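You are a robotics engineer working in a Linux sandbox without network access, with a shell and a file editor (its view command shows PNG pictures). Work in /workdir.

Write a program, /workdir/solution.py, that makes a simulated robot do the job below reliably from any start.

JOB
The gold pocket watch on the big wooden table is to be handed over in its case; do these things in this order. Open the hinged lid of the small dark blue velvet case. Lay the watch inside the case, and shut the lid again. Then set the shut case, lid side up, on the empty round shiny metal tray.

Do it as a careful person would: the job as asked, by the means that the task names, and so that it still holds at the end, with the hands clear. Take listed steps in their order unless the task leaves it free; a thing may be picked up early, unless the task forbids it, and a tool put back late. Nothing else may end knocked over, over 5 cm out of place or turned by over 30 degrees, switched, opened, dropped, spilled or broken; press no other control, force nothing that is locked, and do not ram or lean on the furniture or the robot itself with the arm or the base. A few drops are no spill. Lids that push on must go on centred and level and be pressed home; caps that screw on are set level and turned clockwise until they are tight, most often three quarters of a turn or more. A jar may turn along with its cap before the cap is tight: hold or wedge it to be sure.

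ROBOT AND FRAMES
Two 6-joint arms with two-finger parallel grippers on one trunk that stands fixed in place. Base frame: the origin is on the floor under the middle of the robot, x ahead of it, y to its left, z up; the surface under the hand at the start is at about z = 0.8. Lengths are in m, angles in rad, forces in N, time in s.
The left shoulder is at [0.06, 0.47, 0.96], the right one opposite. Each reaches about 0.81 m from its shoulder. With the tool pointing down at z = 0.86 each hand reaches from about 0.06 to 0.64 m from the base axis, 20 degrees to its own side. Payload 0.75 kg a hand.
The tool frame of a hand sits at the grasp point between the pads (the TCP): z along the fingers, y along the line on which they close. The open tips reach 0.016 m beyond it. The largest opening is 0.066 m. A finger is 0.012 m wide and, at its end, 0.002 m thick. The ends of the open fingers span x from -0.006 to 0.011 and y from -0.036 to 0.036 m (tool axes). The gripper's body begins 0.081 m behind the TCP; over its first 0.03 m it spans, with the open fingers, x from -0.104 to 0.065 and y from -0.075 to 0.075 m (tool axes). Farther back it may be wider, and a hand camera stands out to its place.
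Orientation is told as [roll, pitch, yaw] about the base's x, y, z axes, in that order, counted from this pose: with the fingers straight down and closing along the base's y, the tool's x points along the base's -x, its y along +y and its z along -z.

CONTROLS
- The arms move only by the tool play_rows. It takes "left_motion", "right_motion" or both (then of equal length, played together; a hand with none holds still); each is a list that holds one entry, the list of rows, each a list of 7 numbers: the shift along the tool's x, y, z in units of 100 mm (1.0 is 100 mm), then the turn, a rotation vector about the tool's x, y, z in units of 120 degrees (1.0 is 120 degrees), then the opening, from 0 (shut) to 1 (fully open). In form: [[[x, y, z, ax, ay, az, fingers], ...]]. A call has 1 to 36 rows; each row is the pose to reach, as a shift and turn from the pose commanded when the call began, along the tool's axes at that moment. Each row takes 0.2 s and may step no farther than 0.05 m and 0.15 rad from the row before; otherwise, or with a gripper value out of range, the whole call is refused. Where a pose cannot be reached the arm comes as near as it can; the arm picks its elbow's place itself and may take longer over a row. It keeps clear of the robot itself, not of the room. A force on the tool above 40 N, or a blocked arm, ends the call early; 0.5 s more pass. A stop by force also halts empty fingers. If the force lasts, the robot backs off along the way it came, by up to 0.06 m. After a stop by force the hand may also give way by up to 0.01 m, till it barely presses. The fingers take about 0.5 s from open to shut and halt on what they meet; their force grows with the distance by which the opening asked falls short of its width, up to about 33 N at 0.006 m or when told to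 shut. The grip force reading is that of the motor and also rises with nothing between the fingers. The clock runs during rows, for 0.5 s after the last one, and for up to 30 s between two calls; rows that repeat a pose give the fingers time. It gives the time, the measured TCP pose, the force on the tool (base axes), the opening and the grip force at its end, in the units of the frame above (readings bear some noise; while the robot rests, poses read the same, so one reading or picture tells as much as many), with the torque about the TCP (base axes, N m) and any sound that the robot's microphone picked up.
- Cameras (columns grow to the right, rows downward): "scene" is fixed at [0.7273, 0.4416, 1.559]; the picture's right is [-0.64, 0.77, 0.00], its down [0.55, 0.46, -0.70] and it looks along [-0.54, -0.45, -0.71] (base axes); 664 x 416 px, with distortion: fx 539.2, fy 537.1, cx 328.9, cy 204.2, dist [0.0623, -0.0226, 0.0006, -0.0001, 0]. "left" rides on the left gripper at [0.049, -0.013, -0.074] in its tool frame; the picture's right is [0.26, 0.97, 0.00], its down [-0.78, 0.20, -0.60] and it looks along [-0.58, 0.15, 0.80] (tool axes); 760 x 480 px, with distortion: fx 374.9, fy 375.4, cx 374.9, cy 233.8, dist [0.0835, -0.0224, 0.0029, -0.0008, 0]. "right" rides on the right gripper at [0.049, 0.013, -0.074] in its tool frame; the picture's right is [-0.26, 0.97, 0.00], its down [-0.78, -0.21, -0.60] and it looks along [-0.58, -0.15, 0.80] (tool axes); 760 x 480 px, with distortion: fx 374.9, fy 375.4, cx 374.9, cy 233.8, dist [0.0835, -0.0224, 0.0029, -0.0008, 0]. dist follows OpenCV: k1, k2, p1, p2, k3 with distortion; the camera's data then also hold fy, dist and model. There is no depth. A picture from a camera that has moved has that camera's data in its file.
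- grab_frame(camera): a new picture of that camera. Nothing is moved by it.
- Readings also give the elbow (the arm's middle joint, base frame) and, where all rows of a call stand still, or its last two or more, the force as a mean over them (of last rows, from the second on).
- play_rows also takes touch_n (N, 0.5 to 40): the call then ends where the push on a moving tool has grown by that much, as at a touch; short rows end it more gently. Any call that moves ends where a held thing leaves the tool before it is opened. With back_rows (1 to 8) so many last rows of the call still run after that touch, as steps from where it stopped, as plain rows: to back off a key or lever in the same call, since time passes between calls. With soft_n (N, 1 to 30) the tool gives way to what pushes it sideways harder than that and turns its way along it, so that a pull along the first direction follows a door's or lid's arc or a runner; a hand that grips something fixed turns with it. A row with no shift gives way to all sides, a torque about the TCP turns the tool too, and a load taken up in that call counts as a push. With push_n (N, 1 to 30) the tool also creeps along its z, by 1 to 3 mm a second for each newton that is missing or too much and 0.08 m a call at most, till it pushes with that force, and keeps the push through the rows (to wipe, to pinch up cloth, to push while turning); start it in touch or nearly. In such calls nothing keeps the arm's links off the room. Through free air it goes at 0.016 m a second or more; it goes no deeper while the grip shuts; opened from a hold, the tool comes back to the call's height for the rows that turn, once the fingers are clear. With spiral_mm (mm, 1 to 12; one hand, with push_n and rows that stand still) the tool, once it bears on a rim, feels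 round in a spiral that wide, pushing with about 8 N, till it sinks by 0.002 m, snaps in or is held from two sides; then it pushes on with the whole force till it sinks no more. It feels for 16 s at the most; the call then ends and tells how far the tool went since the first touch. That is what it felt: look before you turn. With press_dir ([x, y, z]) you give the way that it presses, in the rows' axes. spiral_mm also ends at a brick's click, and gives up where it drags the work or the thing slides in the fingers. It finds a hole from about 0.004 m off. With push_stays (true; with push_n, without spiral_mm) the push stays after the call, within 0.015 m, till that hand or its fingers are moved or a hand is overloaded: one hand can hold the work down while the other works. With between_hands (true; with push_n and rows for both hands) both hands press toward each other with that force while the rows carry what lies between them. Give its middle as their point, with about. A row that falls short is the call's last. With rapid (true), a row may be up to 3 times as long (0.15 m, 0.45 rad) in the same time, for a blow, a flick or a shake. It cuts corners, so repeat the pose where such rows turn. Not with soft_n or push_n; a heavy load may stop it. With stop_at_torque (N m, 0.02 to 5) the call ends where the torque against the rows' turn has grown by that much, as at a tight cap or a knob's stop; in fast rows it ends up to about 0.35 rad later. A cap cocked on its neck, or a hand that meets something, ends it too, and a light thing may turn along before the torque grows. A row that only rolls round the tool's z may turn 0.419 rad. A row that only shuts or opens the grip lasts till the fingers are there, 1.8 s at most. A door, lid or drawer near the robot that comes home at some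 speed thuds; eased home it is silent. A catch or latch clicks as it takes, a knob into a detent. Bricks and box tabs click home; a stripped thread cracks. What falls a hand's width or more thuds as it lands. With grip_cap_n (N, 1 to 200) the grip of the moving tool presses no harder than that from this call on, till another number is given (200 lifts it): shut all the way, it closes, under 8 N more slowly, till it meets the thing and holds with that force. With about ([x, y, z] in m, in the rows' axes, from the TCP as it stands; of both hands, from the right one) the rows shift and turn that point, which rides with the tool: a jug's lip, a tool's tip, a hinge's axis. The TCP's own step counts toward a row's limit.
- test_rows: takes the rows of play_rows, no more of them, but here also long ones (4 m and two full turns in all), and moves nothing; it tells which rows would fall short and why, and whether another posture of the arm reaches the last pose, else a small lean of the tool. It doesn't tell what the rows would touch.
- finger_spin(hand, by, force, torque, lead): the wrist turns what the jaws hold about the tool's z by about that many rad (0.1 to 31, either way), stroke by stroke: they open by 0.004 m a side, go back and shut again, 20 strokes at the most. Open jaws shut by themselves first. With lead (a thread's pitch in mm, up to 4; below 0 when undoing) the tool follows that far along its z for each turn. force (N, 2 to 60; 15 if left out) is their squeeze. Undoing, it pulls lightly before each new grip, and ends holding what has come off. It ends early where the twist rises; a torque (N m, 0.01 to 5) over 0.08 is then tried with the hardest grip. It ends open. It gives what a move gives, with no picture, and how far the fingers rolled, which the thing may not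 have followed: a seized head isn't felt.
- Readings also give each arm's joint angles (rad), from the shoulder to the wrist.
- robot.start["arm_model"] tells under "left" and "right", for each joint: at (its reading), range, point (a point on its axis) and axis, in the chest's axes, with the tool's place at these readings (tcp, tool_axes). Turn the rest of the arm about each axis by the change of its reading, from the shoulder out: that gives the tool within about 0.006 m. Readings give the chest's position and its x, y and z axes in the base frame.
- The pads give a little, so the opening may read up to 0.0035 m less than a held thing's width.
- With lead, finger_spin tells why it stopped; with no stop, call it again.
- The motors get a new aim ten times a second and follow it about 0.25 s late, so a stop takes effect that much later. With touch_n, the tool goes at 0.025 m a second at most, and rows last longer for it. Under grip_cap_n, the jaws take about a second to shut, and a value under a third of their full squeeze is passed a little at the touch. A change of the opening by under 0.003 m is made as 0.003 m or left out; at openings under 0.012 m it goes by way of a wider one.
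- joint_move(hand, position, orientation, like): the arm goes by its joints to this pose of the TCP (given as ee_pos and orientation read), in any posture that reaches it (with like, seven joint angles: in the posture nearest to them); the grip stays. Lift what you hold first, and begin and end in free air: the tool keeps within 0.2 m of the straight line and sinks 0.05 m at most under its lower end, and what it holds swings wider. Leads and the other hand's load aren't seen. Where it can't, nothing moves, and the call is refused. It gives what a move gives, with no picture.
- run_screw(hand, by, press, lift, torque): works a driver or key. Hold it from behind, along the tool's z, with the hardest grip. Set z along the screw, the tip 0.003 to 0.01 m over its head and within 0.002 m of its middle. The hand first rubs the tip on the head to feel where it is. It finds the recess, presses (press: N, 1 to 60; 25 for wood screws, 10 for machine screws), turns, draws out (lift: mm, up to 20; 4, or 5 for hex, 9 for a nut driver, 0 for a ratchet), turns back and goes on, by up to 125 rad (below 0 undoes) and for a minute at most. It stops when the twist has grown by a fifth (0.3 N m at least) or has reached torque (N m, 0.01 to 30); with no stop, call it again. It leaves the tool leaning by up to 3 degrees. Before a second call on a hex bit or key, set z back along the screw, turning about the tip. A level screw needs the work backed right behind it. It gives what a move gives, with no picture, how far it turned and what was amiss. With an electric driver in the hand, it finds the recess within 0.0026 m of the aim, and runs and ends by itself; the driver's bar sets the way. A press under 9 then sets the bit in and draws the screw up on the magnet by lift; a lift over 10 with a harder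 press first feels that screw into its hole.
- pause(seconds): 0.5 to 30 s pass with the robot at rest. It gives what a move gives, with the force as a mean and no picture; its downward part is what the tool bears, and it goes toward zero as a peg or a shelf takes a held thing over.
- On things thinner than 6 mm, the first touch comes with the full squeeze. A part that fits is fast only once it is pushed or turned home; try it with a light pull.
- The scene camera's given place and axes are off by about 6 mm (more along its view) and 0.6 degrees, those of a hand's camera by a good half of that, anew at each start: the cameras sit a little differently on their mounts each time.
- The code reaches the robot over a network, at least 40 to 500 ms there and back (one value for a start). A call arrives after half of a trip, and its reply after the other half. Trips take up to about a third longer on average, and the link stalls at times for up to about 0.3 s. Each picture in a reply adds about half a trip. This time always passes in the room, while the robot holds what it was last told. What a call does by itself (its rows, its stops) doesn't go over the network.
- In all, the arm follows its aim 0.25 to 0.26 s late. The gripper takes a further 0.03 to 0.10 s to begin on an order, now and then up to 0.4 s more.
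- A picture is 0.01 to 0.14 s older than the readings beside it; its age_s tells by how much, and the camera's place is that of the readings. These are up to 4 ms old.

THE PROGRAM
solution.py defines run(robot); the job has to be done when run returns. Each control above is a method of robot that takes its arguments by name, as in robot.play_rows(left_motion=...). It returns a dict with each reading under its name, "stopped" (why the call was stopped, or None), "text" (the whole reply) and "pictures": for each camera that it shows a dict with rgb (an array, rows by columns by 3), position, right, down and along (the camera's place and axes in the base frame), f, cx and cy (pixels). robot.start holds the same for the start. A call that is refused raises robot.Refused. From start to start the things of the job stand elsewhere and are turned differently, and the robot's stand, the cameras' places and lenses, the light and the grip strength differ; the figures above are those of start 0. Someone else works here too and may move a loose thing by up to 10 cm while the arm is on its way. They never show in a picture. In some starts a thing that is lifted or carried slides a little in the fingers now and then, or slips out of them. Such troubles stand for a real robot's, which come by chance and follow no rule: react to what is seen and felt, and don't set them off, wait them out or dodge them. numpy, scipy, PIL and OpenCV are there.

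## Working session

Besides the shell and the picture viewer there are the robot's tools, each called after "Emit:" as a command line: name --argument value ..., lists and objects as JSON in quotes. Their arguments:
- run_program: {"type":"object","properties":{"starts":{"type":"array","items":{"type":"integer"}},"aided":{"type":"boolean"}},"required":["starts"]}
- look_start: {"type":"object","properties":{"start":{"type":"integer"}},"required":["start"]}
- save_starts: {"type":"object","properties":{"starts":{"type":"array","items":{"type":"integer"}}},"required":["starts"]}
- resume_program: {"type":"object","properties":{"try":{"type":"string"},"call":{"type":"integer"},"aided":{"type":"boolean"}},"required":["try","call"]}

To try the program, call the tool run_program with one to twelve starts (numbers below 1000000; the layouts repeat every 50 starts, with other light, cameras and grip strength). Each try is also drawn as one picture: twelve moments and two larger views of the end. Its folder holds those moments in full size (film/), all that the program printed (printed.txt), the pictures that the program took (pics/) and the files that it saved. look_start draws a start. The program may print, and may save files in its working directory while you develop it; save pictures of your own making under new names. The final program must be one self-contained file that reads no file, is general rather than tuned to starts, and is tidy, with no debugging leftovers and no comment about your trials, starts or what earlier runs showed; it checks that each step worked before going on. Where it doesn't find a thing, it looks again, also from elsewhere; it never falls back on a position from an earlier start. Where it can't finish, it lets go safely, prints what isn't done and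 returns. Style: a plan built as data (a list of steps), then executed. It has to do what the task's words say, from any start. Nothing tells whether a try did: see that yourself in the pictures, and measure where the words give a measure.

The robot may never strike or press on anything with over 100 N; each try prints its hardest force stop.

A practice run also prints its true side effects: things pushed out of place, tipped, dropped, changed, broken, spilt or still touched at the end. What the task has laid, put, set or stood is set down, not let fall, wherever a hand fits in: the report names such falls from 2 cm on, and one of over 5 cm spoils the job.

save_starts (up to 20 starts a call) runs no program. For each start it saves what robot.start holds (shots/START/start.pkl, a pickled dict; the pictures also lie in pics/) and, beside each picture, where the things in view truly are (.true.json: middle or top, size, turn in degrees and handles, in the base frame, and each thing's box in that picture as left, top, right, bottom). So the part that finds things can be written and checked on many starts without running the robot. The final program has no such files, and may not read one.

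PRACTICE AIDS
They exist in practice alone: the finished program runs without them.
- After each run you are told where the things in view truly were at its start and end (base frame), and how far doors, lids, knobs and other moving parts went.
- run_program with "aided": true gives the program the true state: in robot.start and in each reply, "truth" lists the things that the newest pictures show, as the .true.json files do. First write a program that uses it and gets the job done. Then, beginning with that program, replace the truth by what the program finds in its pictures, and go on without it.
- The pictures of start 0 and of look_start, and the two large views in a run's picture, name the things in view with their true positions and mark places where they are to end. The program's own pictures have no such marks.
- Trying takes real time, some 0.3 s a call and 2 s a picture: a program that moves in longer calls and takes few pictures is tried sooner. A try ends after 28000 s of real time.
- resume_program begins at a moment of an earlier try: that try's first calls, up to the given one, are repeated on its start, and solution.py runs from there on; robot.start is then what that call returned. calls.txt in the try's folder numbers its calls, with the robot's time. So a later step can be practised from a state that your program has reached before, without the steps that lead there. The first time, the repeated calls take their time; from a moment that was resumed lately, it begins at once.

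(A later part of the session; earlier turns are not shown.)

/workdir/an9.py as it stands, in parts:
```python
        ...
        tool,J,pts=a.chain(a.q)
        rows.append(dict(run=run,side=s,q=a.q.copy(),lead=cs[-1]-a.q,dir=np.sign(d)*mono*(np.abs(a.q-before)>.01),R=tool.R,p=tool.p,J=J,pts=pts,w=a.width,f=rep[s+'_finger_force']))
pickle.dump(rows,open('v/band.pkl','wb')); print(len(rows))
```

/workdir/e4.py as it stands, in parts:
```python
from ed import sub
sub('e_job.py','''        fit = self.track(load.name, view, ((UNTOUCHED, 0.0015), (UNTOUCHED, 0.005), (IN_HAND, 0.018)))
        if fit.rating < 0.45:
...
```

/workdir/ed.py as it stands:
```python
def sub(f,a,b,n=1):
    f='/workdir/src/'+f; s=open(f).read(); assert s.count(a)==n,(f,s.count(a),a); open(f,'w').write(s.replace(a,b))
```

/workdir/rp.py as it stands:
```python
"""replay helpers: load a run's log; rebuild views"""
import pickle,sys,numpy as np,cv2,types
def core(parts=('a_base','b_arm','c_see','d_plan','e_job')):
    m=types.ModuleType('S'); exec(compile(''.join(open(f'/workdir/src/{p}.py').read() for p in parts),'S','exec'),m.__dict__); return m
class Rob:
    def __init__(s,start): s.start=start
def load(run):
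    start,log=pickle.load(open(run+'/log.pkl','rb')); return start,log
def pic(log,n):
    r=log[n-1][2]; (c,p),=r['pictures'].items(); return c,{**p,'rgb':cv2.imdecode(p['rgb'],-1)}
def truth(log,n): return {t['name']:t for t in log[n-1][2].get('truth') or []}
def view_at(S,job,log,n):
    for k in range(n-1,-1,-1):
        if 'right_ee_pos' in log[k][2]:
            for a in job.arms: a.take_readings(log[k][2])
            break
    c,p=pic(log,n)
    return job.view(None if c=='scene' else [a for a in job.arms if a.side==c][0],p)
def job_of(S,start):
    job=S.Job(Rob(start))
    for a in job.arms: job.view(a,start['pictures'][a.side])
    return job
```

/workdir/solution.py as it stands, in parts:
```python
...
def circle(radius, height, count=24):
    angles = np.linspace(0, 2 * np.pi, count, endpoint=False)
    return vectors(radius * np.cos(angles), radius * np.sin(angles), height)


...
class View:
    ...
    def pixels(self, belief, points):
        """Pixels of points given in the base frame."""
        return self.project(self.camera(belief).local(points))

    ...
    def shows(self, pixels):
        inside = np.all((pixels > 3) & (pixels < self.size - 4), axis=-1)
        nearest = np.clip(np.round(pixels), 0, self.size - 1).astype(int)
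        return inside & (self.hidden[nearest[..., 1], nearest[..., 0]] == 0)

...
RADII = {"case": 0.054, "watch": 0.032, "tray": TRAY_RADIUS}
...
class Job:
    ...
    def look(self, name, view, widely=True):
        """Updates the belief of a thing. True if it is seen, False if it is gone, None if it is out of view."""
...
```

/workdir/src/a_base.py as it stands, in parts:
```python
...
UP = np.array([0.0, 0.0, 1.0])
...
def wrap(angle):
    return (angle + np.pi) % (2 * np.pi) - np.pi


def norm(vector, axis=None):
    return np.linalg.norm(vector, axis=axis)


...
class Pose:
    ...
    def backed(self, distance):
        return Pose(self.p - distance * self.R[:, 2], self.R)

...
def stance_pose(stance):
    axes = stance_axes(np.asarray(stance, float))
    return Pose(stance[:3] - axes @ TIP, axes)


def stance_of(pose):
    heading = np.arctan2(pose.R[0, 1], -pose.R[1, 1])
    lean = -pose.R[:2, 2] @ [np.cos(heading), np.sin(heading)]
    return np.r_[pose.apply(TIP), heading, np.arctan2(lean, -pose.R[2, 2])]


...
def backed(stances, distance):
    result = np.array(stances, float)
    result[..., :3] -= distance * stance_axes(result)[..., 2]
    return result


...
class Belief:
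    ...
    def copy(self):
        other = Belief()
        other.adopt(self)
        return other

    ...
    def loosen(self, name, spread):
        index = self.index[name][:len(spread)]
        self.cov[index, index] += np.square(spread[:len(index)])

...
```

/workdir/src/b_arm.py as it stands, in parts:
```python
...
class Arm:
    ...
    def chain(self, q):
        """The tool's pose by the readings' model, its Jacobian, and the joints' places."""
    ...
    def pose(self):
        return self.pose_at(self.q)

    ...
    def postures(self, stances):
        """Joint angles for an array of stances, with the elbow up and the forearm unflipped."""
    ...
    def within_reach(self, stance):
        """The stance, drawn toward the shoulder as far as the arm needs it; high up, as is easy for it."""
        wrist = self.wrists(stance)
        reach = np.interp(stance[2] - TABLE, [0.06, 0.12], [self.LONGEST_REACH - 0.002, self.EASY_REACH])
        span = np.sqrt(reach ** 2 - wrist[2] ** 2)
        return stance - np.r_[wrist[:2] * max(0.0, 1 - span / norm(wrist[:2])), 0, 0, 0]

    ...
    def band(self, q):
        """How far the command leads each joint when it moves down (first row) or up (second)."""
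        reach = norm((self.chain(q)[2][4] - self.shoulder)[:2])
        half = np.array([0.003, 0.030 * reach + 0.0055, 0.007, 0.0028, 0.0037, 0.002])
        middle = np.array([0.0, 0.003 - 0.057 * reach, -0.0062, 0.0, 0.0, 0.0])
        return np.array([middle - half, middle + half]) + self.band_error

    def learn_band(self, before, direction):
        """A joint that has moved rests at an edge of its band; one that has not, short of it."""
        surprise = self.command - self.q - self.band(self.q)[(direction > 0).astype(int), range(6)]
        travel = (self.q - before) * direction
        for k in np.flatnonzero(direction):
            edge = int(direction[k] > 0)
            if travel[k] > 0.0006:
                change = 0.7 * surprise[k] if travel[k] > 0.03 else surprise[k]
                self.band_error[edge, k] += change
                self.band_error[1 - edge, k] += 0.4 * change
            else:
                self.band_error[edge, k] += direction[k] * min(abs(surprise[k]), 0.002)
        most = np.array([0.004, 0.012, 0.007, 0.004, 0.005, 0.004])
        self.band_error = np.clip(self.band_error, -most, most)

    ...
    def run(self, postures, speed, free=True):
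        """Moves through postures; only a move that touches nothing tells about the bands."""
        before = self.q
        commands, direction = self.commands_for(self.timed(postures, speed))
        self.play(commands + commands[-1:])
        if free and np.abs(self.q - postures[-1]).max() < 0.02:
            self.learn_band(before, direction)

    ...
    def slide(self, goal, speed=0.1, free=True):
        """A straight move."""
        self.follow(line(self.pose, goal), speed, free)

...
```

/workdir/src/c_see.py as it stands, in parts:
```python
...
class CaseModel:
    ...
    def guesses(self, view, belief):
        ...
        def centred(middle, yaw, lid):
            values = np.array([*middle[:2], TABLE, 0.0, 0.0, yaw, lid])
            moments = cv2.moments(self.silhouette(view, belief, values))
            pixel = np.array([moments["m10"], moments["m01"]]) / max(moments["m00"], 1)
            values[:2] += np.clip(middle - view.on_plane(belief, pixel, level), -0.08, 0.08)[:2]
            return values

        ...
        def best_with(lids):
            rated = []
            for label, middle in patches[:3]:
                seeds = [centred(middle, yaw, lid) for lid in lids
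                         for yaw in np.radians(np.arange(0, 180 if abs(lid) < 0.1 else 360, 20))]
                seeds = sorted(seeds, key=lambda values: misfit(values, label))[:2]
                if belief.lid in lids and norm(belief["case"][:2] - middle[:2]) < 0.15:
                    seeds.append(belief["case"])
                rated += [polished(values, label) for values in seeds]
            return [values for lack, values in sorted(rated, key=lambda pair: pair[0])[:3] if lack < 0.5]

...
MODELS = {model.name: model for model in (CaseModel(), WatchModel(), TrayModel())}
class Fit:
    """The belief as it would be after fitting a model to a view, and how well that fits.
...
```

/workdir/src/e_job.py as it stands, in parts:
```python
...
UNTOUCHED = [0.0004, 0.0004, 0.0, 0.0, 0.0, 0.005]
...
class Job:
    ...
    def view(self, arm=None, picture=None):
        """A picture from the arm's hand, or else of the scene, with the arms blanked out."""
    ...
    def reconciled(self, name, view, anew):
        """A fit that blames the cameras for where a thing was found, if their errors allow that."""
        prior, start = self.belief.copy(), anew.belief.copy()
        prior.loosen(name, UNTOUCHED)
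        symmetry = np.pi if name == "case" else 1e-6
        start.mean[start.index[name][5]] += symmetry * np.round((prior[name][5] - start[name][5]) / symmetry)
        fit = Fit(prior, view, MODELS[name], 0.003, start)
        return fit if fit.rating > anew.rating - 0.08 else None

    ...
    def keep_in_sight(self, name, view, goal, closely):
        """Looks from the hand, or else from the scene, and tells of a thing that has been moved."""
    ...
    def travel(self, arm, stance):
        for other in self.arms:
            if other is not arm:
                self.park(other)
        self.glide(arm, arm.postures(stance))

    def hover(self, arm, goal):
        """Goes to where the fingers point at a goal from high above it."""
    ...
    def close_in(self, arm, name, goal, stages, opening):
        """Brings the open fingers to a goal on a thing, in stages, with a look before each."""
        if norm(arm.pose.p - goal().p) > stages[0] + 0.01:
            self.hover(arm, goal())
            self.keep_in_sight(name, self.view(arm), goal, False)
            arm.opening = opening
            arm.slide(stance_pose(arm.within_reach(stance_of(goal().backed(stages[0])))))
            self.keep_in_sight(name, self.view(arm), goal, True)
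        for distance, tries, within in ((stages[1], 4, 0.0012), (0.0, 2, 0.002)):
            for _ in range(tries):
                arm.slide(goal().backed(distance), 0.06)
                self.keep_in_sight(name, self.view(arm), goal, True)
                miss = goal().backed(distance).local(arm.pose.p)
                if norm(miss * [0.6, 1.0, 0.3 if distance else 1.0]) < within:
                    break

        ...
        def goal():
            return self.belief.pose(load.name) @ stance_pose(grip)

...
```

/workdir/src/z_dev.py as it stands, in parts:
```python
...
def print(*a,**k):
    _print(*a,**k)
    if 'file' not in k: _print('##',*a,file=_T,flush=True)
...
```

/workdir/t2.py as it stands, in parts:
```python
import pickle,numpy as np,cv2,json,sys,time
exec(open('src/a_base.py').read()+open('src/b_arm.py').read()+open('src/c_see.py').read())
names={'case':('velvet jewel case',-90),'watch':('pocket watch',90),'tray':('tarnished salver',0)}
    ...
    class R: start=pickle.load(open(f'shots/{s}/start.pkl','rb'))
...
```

```bash
cd /workdir; sed -i 's/dir=np.sign(d)\*mono\*(np.abs(a.q-before)>.01),/dir=np.sign(d)*mono*(np.abs(a.q-before)>.01),trav=a.q-before,d=np.sign(cs[-1]-cs[0])*(np.sign(d)!=-np.sign(cs[-1]-cs[0])),/' an9.py; python3 an9.py
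cat > an15.py <<'E'
import pickle,numpy as np
np.set_printoptions(precision=2,suppress=True,linewidth=200)
rows=pickle.load(open('v/band.pkl','rb'))
def band(r,grav):
    reach=np.linalg.norm((r['pts'][4]-r['pts'][1])[:2])
    m=np.cross([0,0,1.],r['J'][3:].T)@r['R'][:,2]
    half=np.array([.003,.03*reach+.0055,.007,.0028,.0037,.002]); mid=np.array([0,.003-.057*reach,-.0062,0,0,0])
    if grav: mid[3]+=.008*m[3]; mid[4]+=.0043*m[4]; half[3]=.002+.003*abs(m[3]); half[5]=.003; half[4]=.004
    return np.array([mid-half,mid+half])
for g in(0,1):
    for r in rows: r['b',g]=band(r,g)
def sim(grav,gs,gl,oth,most,go):
    S={}; E=[[] for _ in range(6)]; E15=[]
    for r in rows:
        be,off=S.setdefault((r['run'],r['side']),(np.zeros((2,6)),np.zeros(6)))
        for k in range(6):
            d=np.sign(r['trav'][k])
            if abs(r['trav'][k])<.0006 or d!=r['d'][k]: continue
            e=int(d>0); s=r['lead'][k]-r['b',grav][e,k]-be[e,k]-off[k]
            if abs(s)>.03: continue
            if r['f']<3:
                E[k].append(s)
                if k==3 and r['run'].endswith('t15') and r['side']=='left': E15.append(s)
            c=(gl if abs(r['trav'][k])>.03 else gs)*s
            be[e,k]+=c; be[1-e,k]+=oth*c; off[k]+=go*s
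        np.clip(be,-most,most,out=be)
    return np.array([1000*np.sqrt(np.mean(np.square(e))) for e in E+[E15]])
M=np.array([.004,.012,.007,.004,.005,.004])
for a in [(0,1,.7,.4,M,0),(1,1,.7,.4,M,0),(1,1,.7,.4,M*5,0),(1,.5,.5,.4,M*5,0),(1,.3,.3,.4,M*5,0),(1,.15,.15,.4,M*5,0),(1,.3,.3,.8,M*5,0),(1,.5,.2,.4,M*5,0),(1,.2,.5,.4,M*5,0),(1,0,0,0,M,0),(1,.5,.3,.4,M,.15),(1,.3,.3,0,M,.15)]:
    print(a[:4],a[4][0],a[5],sim(*a))
E
python3 an15.py
```

```text
2133
(0, 1, 0.7, 0.4) 0.004 0 [ 2.71  3.72  5.27  4.1   4.63  4.57 12.67]
(1, 1, 0.7, 0.4) 0.004 0 [ 2.71  3.72  5.27  3.66  4.6   4.55 11.72]
(1, 1, 0.7, 0.4) 0.02 0 [2.79 3.65 5.52 3.66 4.82 5.07 6.37]
(1, 0.5, 0.5, 0.4) 0.02 0 [2.51 3.49 5.03 3.26 4.45 4.5  6.67]
(1, 0.3, 0.3, 0.4) 0.02 0 [2.4  3.33 4.78 3.14 4.19 4.29 7.55]
(1, 0.15, 0.15, 0.4) 0.02 0 [2.34 3.21 4.64 3.14 4.03 4.17 9.25]
(1, 0.3, 0.3, 0.8) 0.02 0 [2.41 3.31 4.81 3.12 4.21 4.27 7.2 ]
(1, 0.5, 0.2, 0.4) 0.02 0 [2.43 3.35 4.83 3.21 4.18 4.39 7.59]
(1, 0.2, 0.5, 0.4) 0.02 0 [2.48 3.48 4.97 3.22 4.41 4.41 7.06]
(1, 0, 0, 0) 0.004 0 [ 2.36  3.43  4.72  3.54  3.98  4.11 14.99]
(1, 0.5, 0.3, 0.4) 0.004 0.15 [2.54 3.43 5.04 3.32 4.42 4.5  7.62]
(1, 0.3, 0.3, 0) 0.004 0.15 [2.48 3.46 4.95 3.25 4.37 4.43 7.77]
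```

```bash
cd /workdir; python3 - <<'E'
from ed import sub
sub('b_arm.py','''        reach = norm((self.chain(q)[2][4] - self.shoulder)[:2])
        half = np.array([0.003, 0.030 * reach + 0.0055, 0.007, 0.0028, 0.0037, 0.002])
        middle = np.array([0.0, 0.003 - 0.057 * reach, -0.0062, 0.0, 0.0, 0.0])
''','''        tool, jacobian, points = self.chain(q)
        reach = norm((points[4] - self.shoulder)[:2])
        roll, pitch = np.cross(UP, jacobian[3:, 3:5].T) @ tool.R[:, 2]      # the levers of the hand's weight
        half = np.array([0.003, 0.030 * reach + 0.0055, 0.007, 0.002 + 0.003 * abs(roll), 0.004, 0.003])
        middle = np.array([0.0, 0.003 - 0.057 * reach, -0.0062, 0.008 * roll, 0.0043 * pitch, 0.0])
''')
sub('b_arm.py','''                change = 0.7 * surprise[k] if travel[k] > 0.03 else surprise[k]
                self.band_error[edge, k] += change
                self.band_error[1 - edge, k] += 0.4 * change
''','''                self.band_error[[edge, 1 - edge], k] += np.array([0.35, 0.2]) * surprise[k]
''')
sub('b_arm.py','most = np.array([0.004, 0.012, 0.007, 0.004, 0.005, 0.004])','most = np.array([0.006, 0.012, 0.008, 0.02, 0.012, 0.012])')
sub('b_arm.py','np.abs(self.q - postures[-1]).max() < 0.02:','np.abs(self.q - postures[-1]).max() < 0.028:')
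sub('e_job.py','''        if norm(arm.pose.p - goal().p) > stages[0] + 0.01:
            self.hover(arm, goal())
            self.keep_in_sight(name, self.view(arm), goal, False)
            arm.opening = opening
            arm.slide(stance_pose(arm.within_reach(stance_of(goal().backed(stages[0])))))
            self.keep_in_sight(name, self.view(arm), goal, True)
        for distance, tries, within in ((stages[1], 4, 0.0012), (0.0, 2, 0.002)):
''','''        if norm(arm.pose.p - goal().p) > stages[0] + 0.01 or abs(wrap(arm.stance - stance_of(goal()))[3]) > 0.5:
            self.hover(arm, goal())
            self.keep_in_sight(name, self.view(arm), goal, False)
            arm.opening = opening
            arm.slide(stance_pose(arm.within_reach(stance_of(goal().backed(stages[0])))))
            self.keep_in_sight(name, self.view(arm), goal, True)
        arm.opening = opening
        for distance, tries, within in ((stages[1], 6, 0.0012), (0.0, 2, 0.002)):
''')
sub('c_see.py','''                seeds = [centred(middle, yaw, lid) for lid in lids
                         for yaw in np.radians(np.arange(0, 180 if abs(lid) < 0.1 else 360, 20))]
''','''                seeds = [centred(middle, belief["case"][5] + turned, lid) for lid in lids
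                         for turned in np.radians(np.arange(-80, 100 if abs(lid) < 0.1 else 280, 20))]
''')
sub('e_job.py','''        prior, start = self.belief.copy(), anew.belief.copy()
        prior.loosen(name, UNTOUCHED)
        symmetry = np.pi if name == "case" else 1e-6
        start.mean[start.index[name][5]] += symmetry * np.round((prior[name][5] - start[name][5]) / symmetry)
        fit = Fit(prior, view, MODELS[name], 0.003, start)
''','''        prior = self.belief.copy()
        prior.loosen(name, UNTOUCHED)
        fit = Fit(prior, view, MODELS[name], 0.003, anew.belief)
''')
E
./build.sh d_plan.py e_job.py z_dev.py; cat t2.py | head -60; cat pert.py; ls shots | wc -l
```

```text
import pickle,numpy as np,cv2,json,sys,time
exec(open('src/a_base.py').read()+open('src/b_arm.py').read()+open('src/c_see.py').read())
names={'case':('velvet jewel case',-90),'watch':('pocket watch',90),'tray':('tarnished salver',0)}
cam=sys.argv[1];DEBUG=1
for s in range(40):
    class R: start=pickle.load(open(f'shots/{s}/start.pkl','rb'))
    T={t['name']:t for t in json.load(open(f'shots/{s}/pics/000_{cam}.true.json'))['things']}
    out=[]
    for n,(tn,off) in names.items():
        B=Belief();B.assume('case',np.zeros(7),[1,1,1,1,1,1,1e-3]);arms={h:Arm(R,h,B) for h in('left','right')}
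        v=View(R.start['pictures'][cam],arms.get(cam))
        if cam=='scene':
            for a in arms.values():
                for b in arm_bodies(a): v.hide(v.pixels(B,b))
        t0=time.time();fits=[]
        for g in MODELS[n].guesses(v,B):
            b=B.copy();b.assume(n,g,[.02,.02,3e-4,2e-3,2e-3,.3,.15]);fits.append(Fit(b,v,MODELS[n],.018))
        t=T.get(tn)
        if not fits: out.append(f'{n} none {"(vis)" if t and "box" in t else ""}'.ljust(34));continue
        f=max(fits,key=lambda f:f.share);y=MODELS[n].facing(v,f.belief);x=f.belief[n]
        e=(x[:2]-t['centre'][:2])*1000 if t else np.array([999,999])
        out.append((f'{n} '+'/'.join('%.2f'%k.share for k in fits)+' s%.1f e%3.0f'%(f.seen,norm(e))+('' if y is None or not t else ' y%.0f'%np.degrees(wrap(y-np.radians(t['yaw']+off))))).ljust(34))
    print(s,*out)
"""pert.py GLOB THING STEP: move the prior of logged looks and see whether look() finds the thing again"""
from rp import *
import glob,time,collections
from multiprocessing import Pool
cv2.setNumThreads(1)
def one(run):
    S=core(); rng=np.random.default_rng(1); res=[]
    start,log=load(run); job=job_of(S,start); k=0
    for n,kind,nm,mean,cov,found,held,mounts in pickle.load(open(run+'/priors.pkl','rb')):
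        if kind!='look' or nm!=sys.argv[2] or nm not in found or 'pictures' not in log[n-1][2]: continue
        k+=1
        if k%int(sys.argv[3]) and not held: continue
        def go(shift):
            for a,m in zip(job.arms,mounts): a.mount=m and S.Pose(*m)
            job.belief.mean=mean.copy(); v=view_at(S,job,log,n); job.belief.mean,job.belief.cov=mean.copy(),cov.copy()
            job.found.clear(); job.found|=found; job.inspected=set()
            job.held=held and S.Hold({'case':S.CASE,'watch':S.WATCH}[held[0]],[a for a in job.arms if a.side==held[1]][0],S.Pose(held[2],held[3]),held[4])
            job.belief.mean[job.belief.index[nm][:2]]+=shift
            t=time.time(); r=job.look(nm,v); return r,v.camera(job.belief).inverse()@job.belief.pose(nm),job.belief.lid,v,time.time()-t
        r0,P0,l0,v,_=go(0.0)
        if not r0: continue
        a=rng.uniform(0,6.28); d=rng.uniform(.02,.09); r,P,l,v,t=go(d*np.array([np.cos(a),np.sin(a)]))
        cat=('scene' if v.block=='scene' else 'hand')+('+held' if held else '')+(' pinch' if v.block!='scene' and [x for x in job.arms if x.side==v.block][0].width<.02 else '')
        if not r: out=str(r)
        else:
            tw=P0.twist_to(P); ang=np.degrees(np.linalg.norm(tw[3:])); ang=min(ang,abs(180-ang)) if nm=='case' and l0<.1 else ang if nm=='case' else 0
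            out='ok' if np.linalg.norm(tw[:3])<(.012 if v.block=='scene' else .005) and ang<5 and abs(l-l0)<.1 else 'WRONG'
        res.append((cat,out,f'{run[5:]}:{n}',t,(f'{1000*np.linalg.norm(tw[:3]):.0f}mm {ang:.0f}deg lid{np.degrees(l0):.0f}>{np.degrees(l):.0f} d{1000*d:.0f}' if out=='WRONG' else '')))
    return res
if __name__=='__main__':
    R=sum(Pool(int(sys.argv[4]) if len(sys.argv)>4 else 2).map(one,sorted(glob.glob('runs/'+sys.argv[1]))),[])
    for k,c in sorted(collections.Counter((r[0],r[1]) for r in R).items()): print(k,c)
    print('time',np.mean([r[3] for r in R]),max(r[3] for r in R))
    print([(r[2],r[0],r[4]) for r in R if r[1]=='WRONG'][:25])
    print([(r[2],r[0],r[1]) for r in R if r[1] in('False','None') and 'pinch' not in r[0]][:30])
40
```

```bash
cd /workdir; nproc; cat > t5.py <<'E'
import pickle,numpy as np,cv2,json,sys,glob,time
from multiprocessing import Pool
exec(open('solution.py').read().split('# ---- DEV')[0]); cv2.setNumThreads(1)
names={'case':('velvet jewel case',-90),'watch':('pocket watch',90),'tray':('tarnished salver',0)}
def one(s):
    class R: start=pickle.load(open(f'shots/{s}/start.pkl','rb'))
    T={t['name']:t for t in json.load(open(f'shots/{s}/pics/000_scene.true.json'))['things']}
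    j=Job(R); out=[]
    for a in j.arms:
        j.view(a,R.start['pictures'][a.side])
        if a.mount is None: out.append('nomount '+a.side)
    v=j.view(None,R.start['pictures']['scene'])
    for n,(tn,off) in names.items():
        r=j.look(n,v); t=T.get(tn)
        if not r:
            cover=1-v.shows(v.pixels(j.belief,np.array(t['centre'])+circle(RADII[n]*.7,0))).mean() if t else 1
            out.append(f'{n} {r} hid{cover:.1f}'); continue
        x=j.belief[n]; e=1000*norm(x[:2]-t['centre'][:2]) if t else 999; y=np.degrees(wrap(x[5]-np.radians(t['yaw']+off))) if t else 0
        if n!='tray' and n in j.faced and abs(y)>12 or e>20 or (n=='case' and (min(abs(y),180-abs(y))>8 or abs(x[6])>.05)): out.append(f'{n} BAD e{e:.0f} y{y:.0f} {x[6:]}')
    return s,out
S=sorted(int(p.split('/')[1]) for p in glob.glob('shots/*')); S=[s for s in S if s>=int(sys.argv[1])]
print(len(S),[(s,o) for s,o in Pool(4).map(one,S) if o])
E
time python3 t5.py 0; time python3 pert.py '014_start2*' case 5 4
```

```text
2
40 [(6, ['nomount right']), (8, ['nomount right']), (10, ['nomount right']), (11, ['nomount left']), (13, ['nomount left']), (16, ['nomount right']), (20, ['nomount right']), (21, ['nomount right']), (23, ['nomount left']), (25, ['nomount right', 'nomount left']), (26, ['nomount right']), (33, ['case BAD e22 y-1 [-3.88653566e-06]']), (39, ['nomount right'])]
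('hand', 'ok') 37
('hand pinch', 'False') 1
('hand pinch', 'ok') 6
('hand+held', 'False') 2
('hand+held', 'None') 3
('hand+held', 'ok') 33
('scene', 'False') 1
('scene', 'ok') 5
('scene+held', 'ok') 5
time 1.1896275704906834 2.372488498687744
[]
[('014_start25:83', 'hand+held', 'False'), ('014_start25:85', 'hand+held', 'False'), ('014_start25:220', 'scene', 'False'), ('014_start26:68', 'hand+held', 'None'), ('014_start26:70', 'hand+held', 'None'), ('014_start29:74', 'hand+held', 'None')]
real	0m10.307s
user	0m17.817s
sys	0m1.234s

real	0m36.332s
user	1m9.727s
sys	0m0.579s
```

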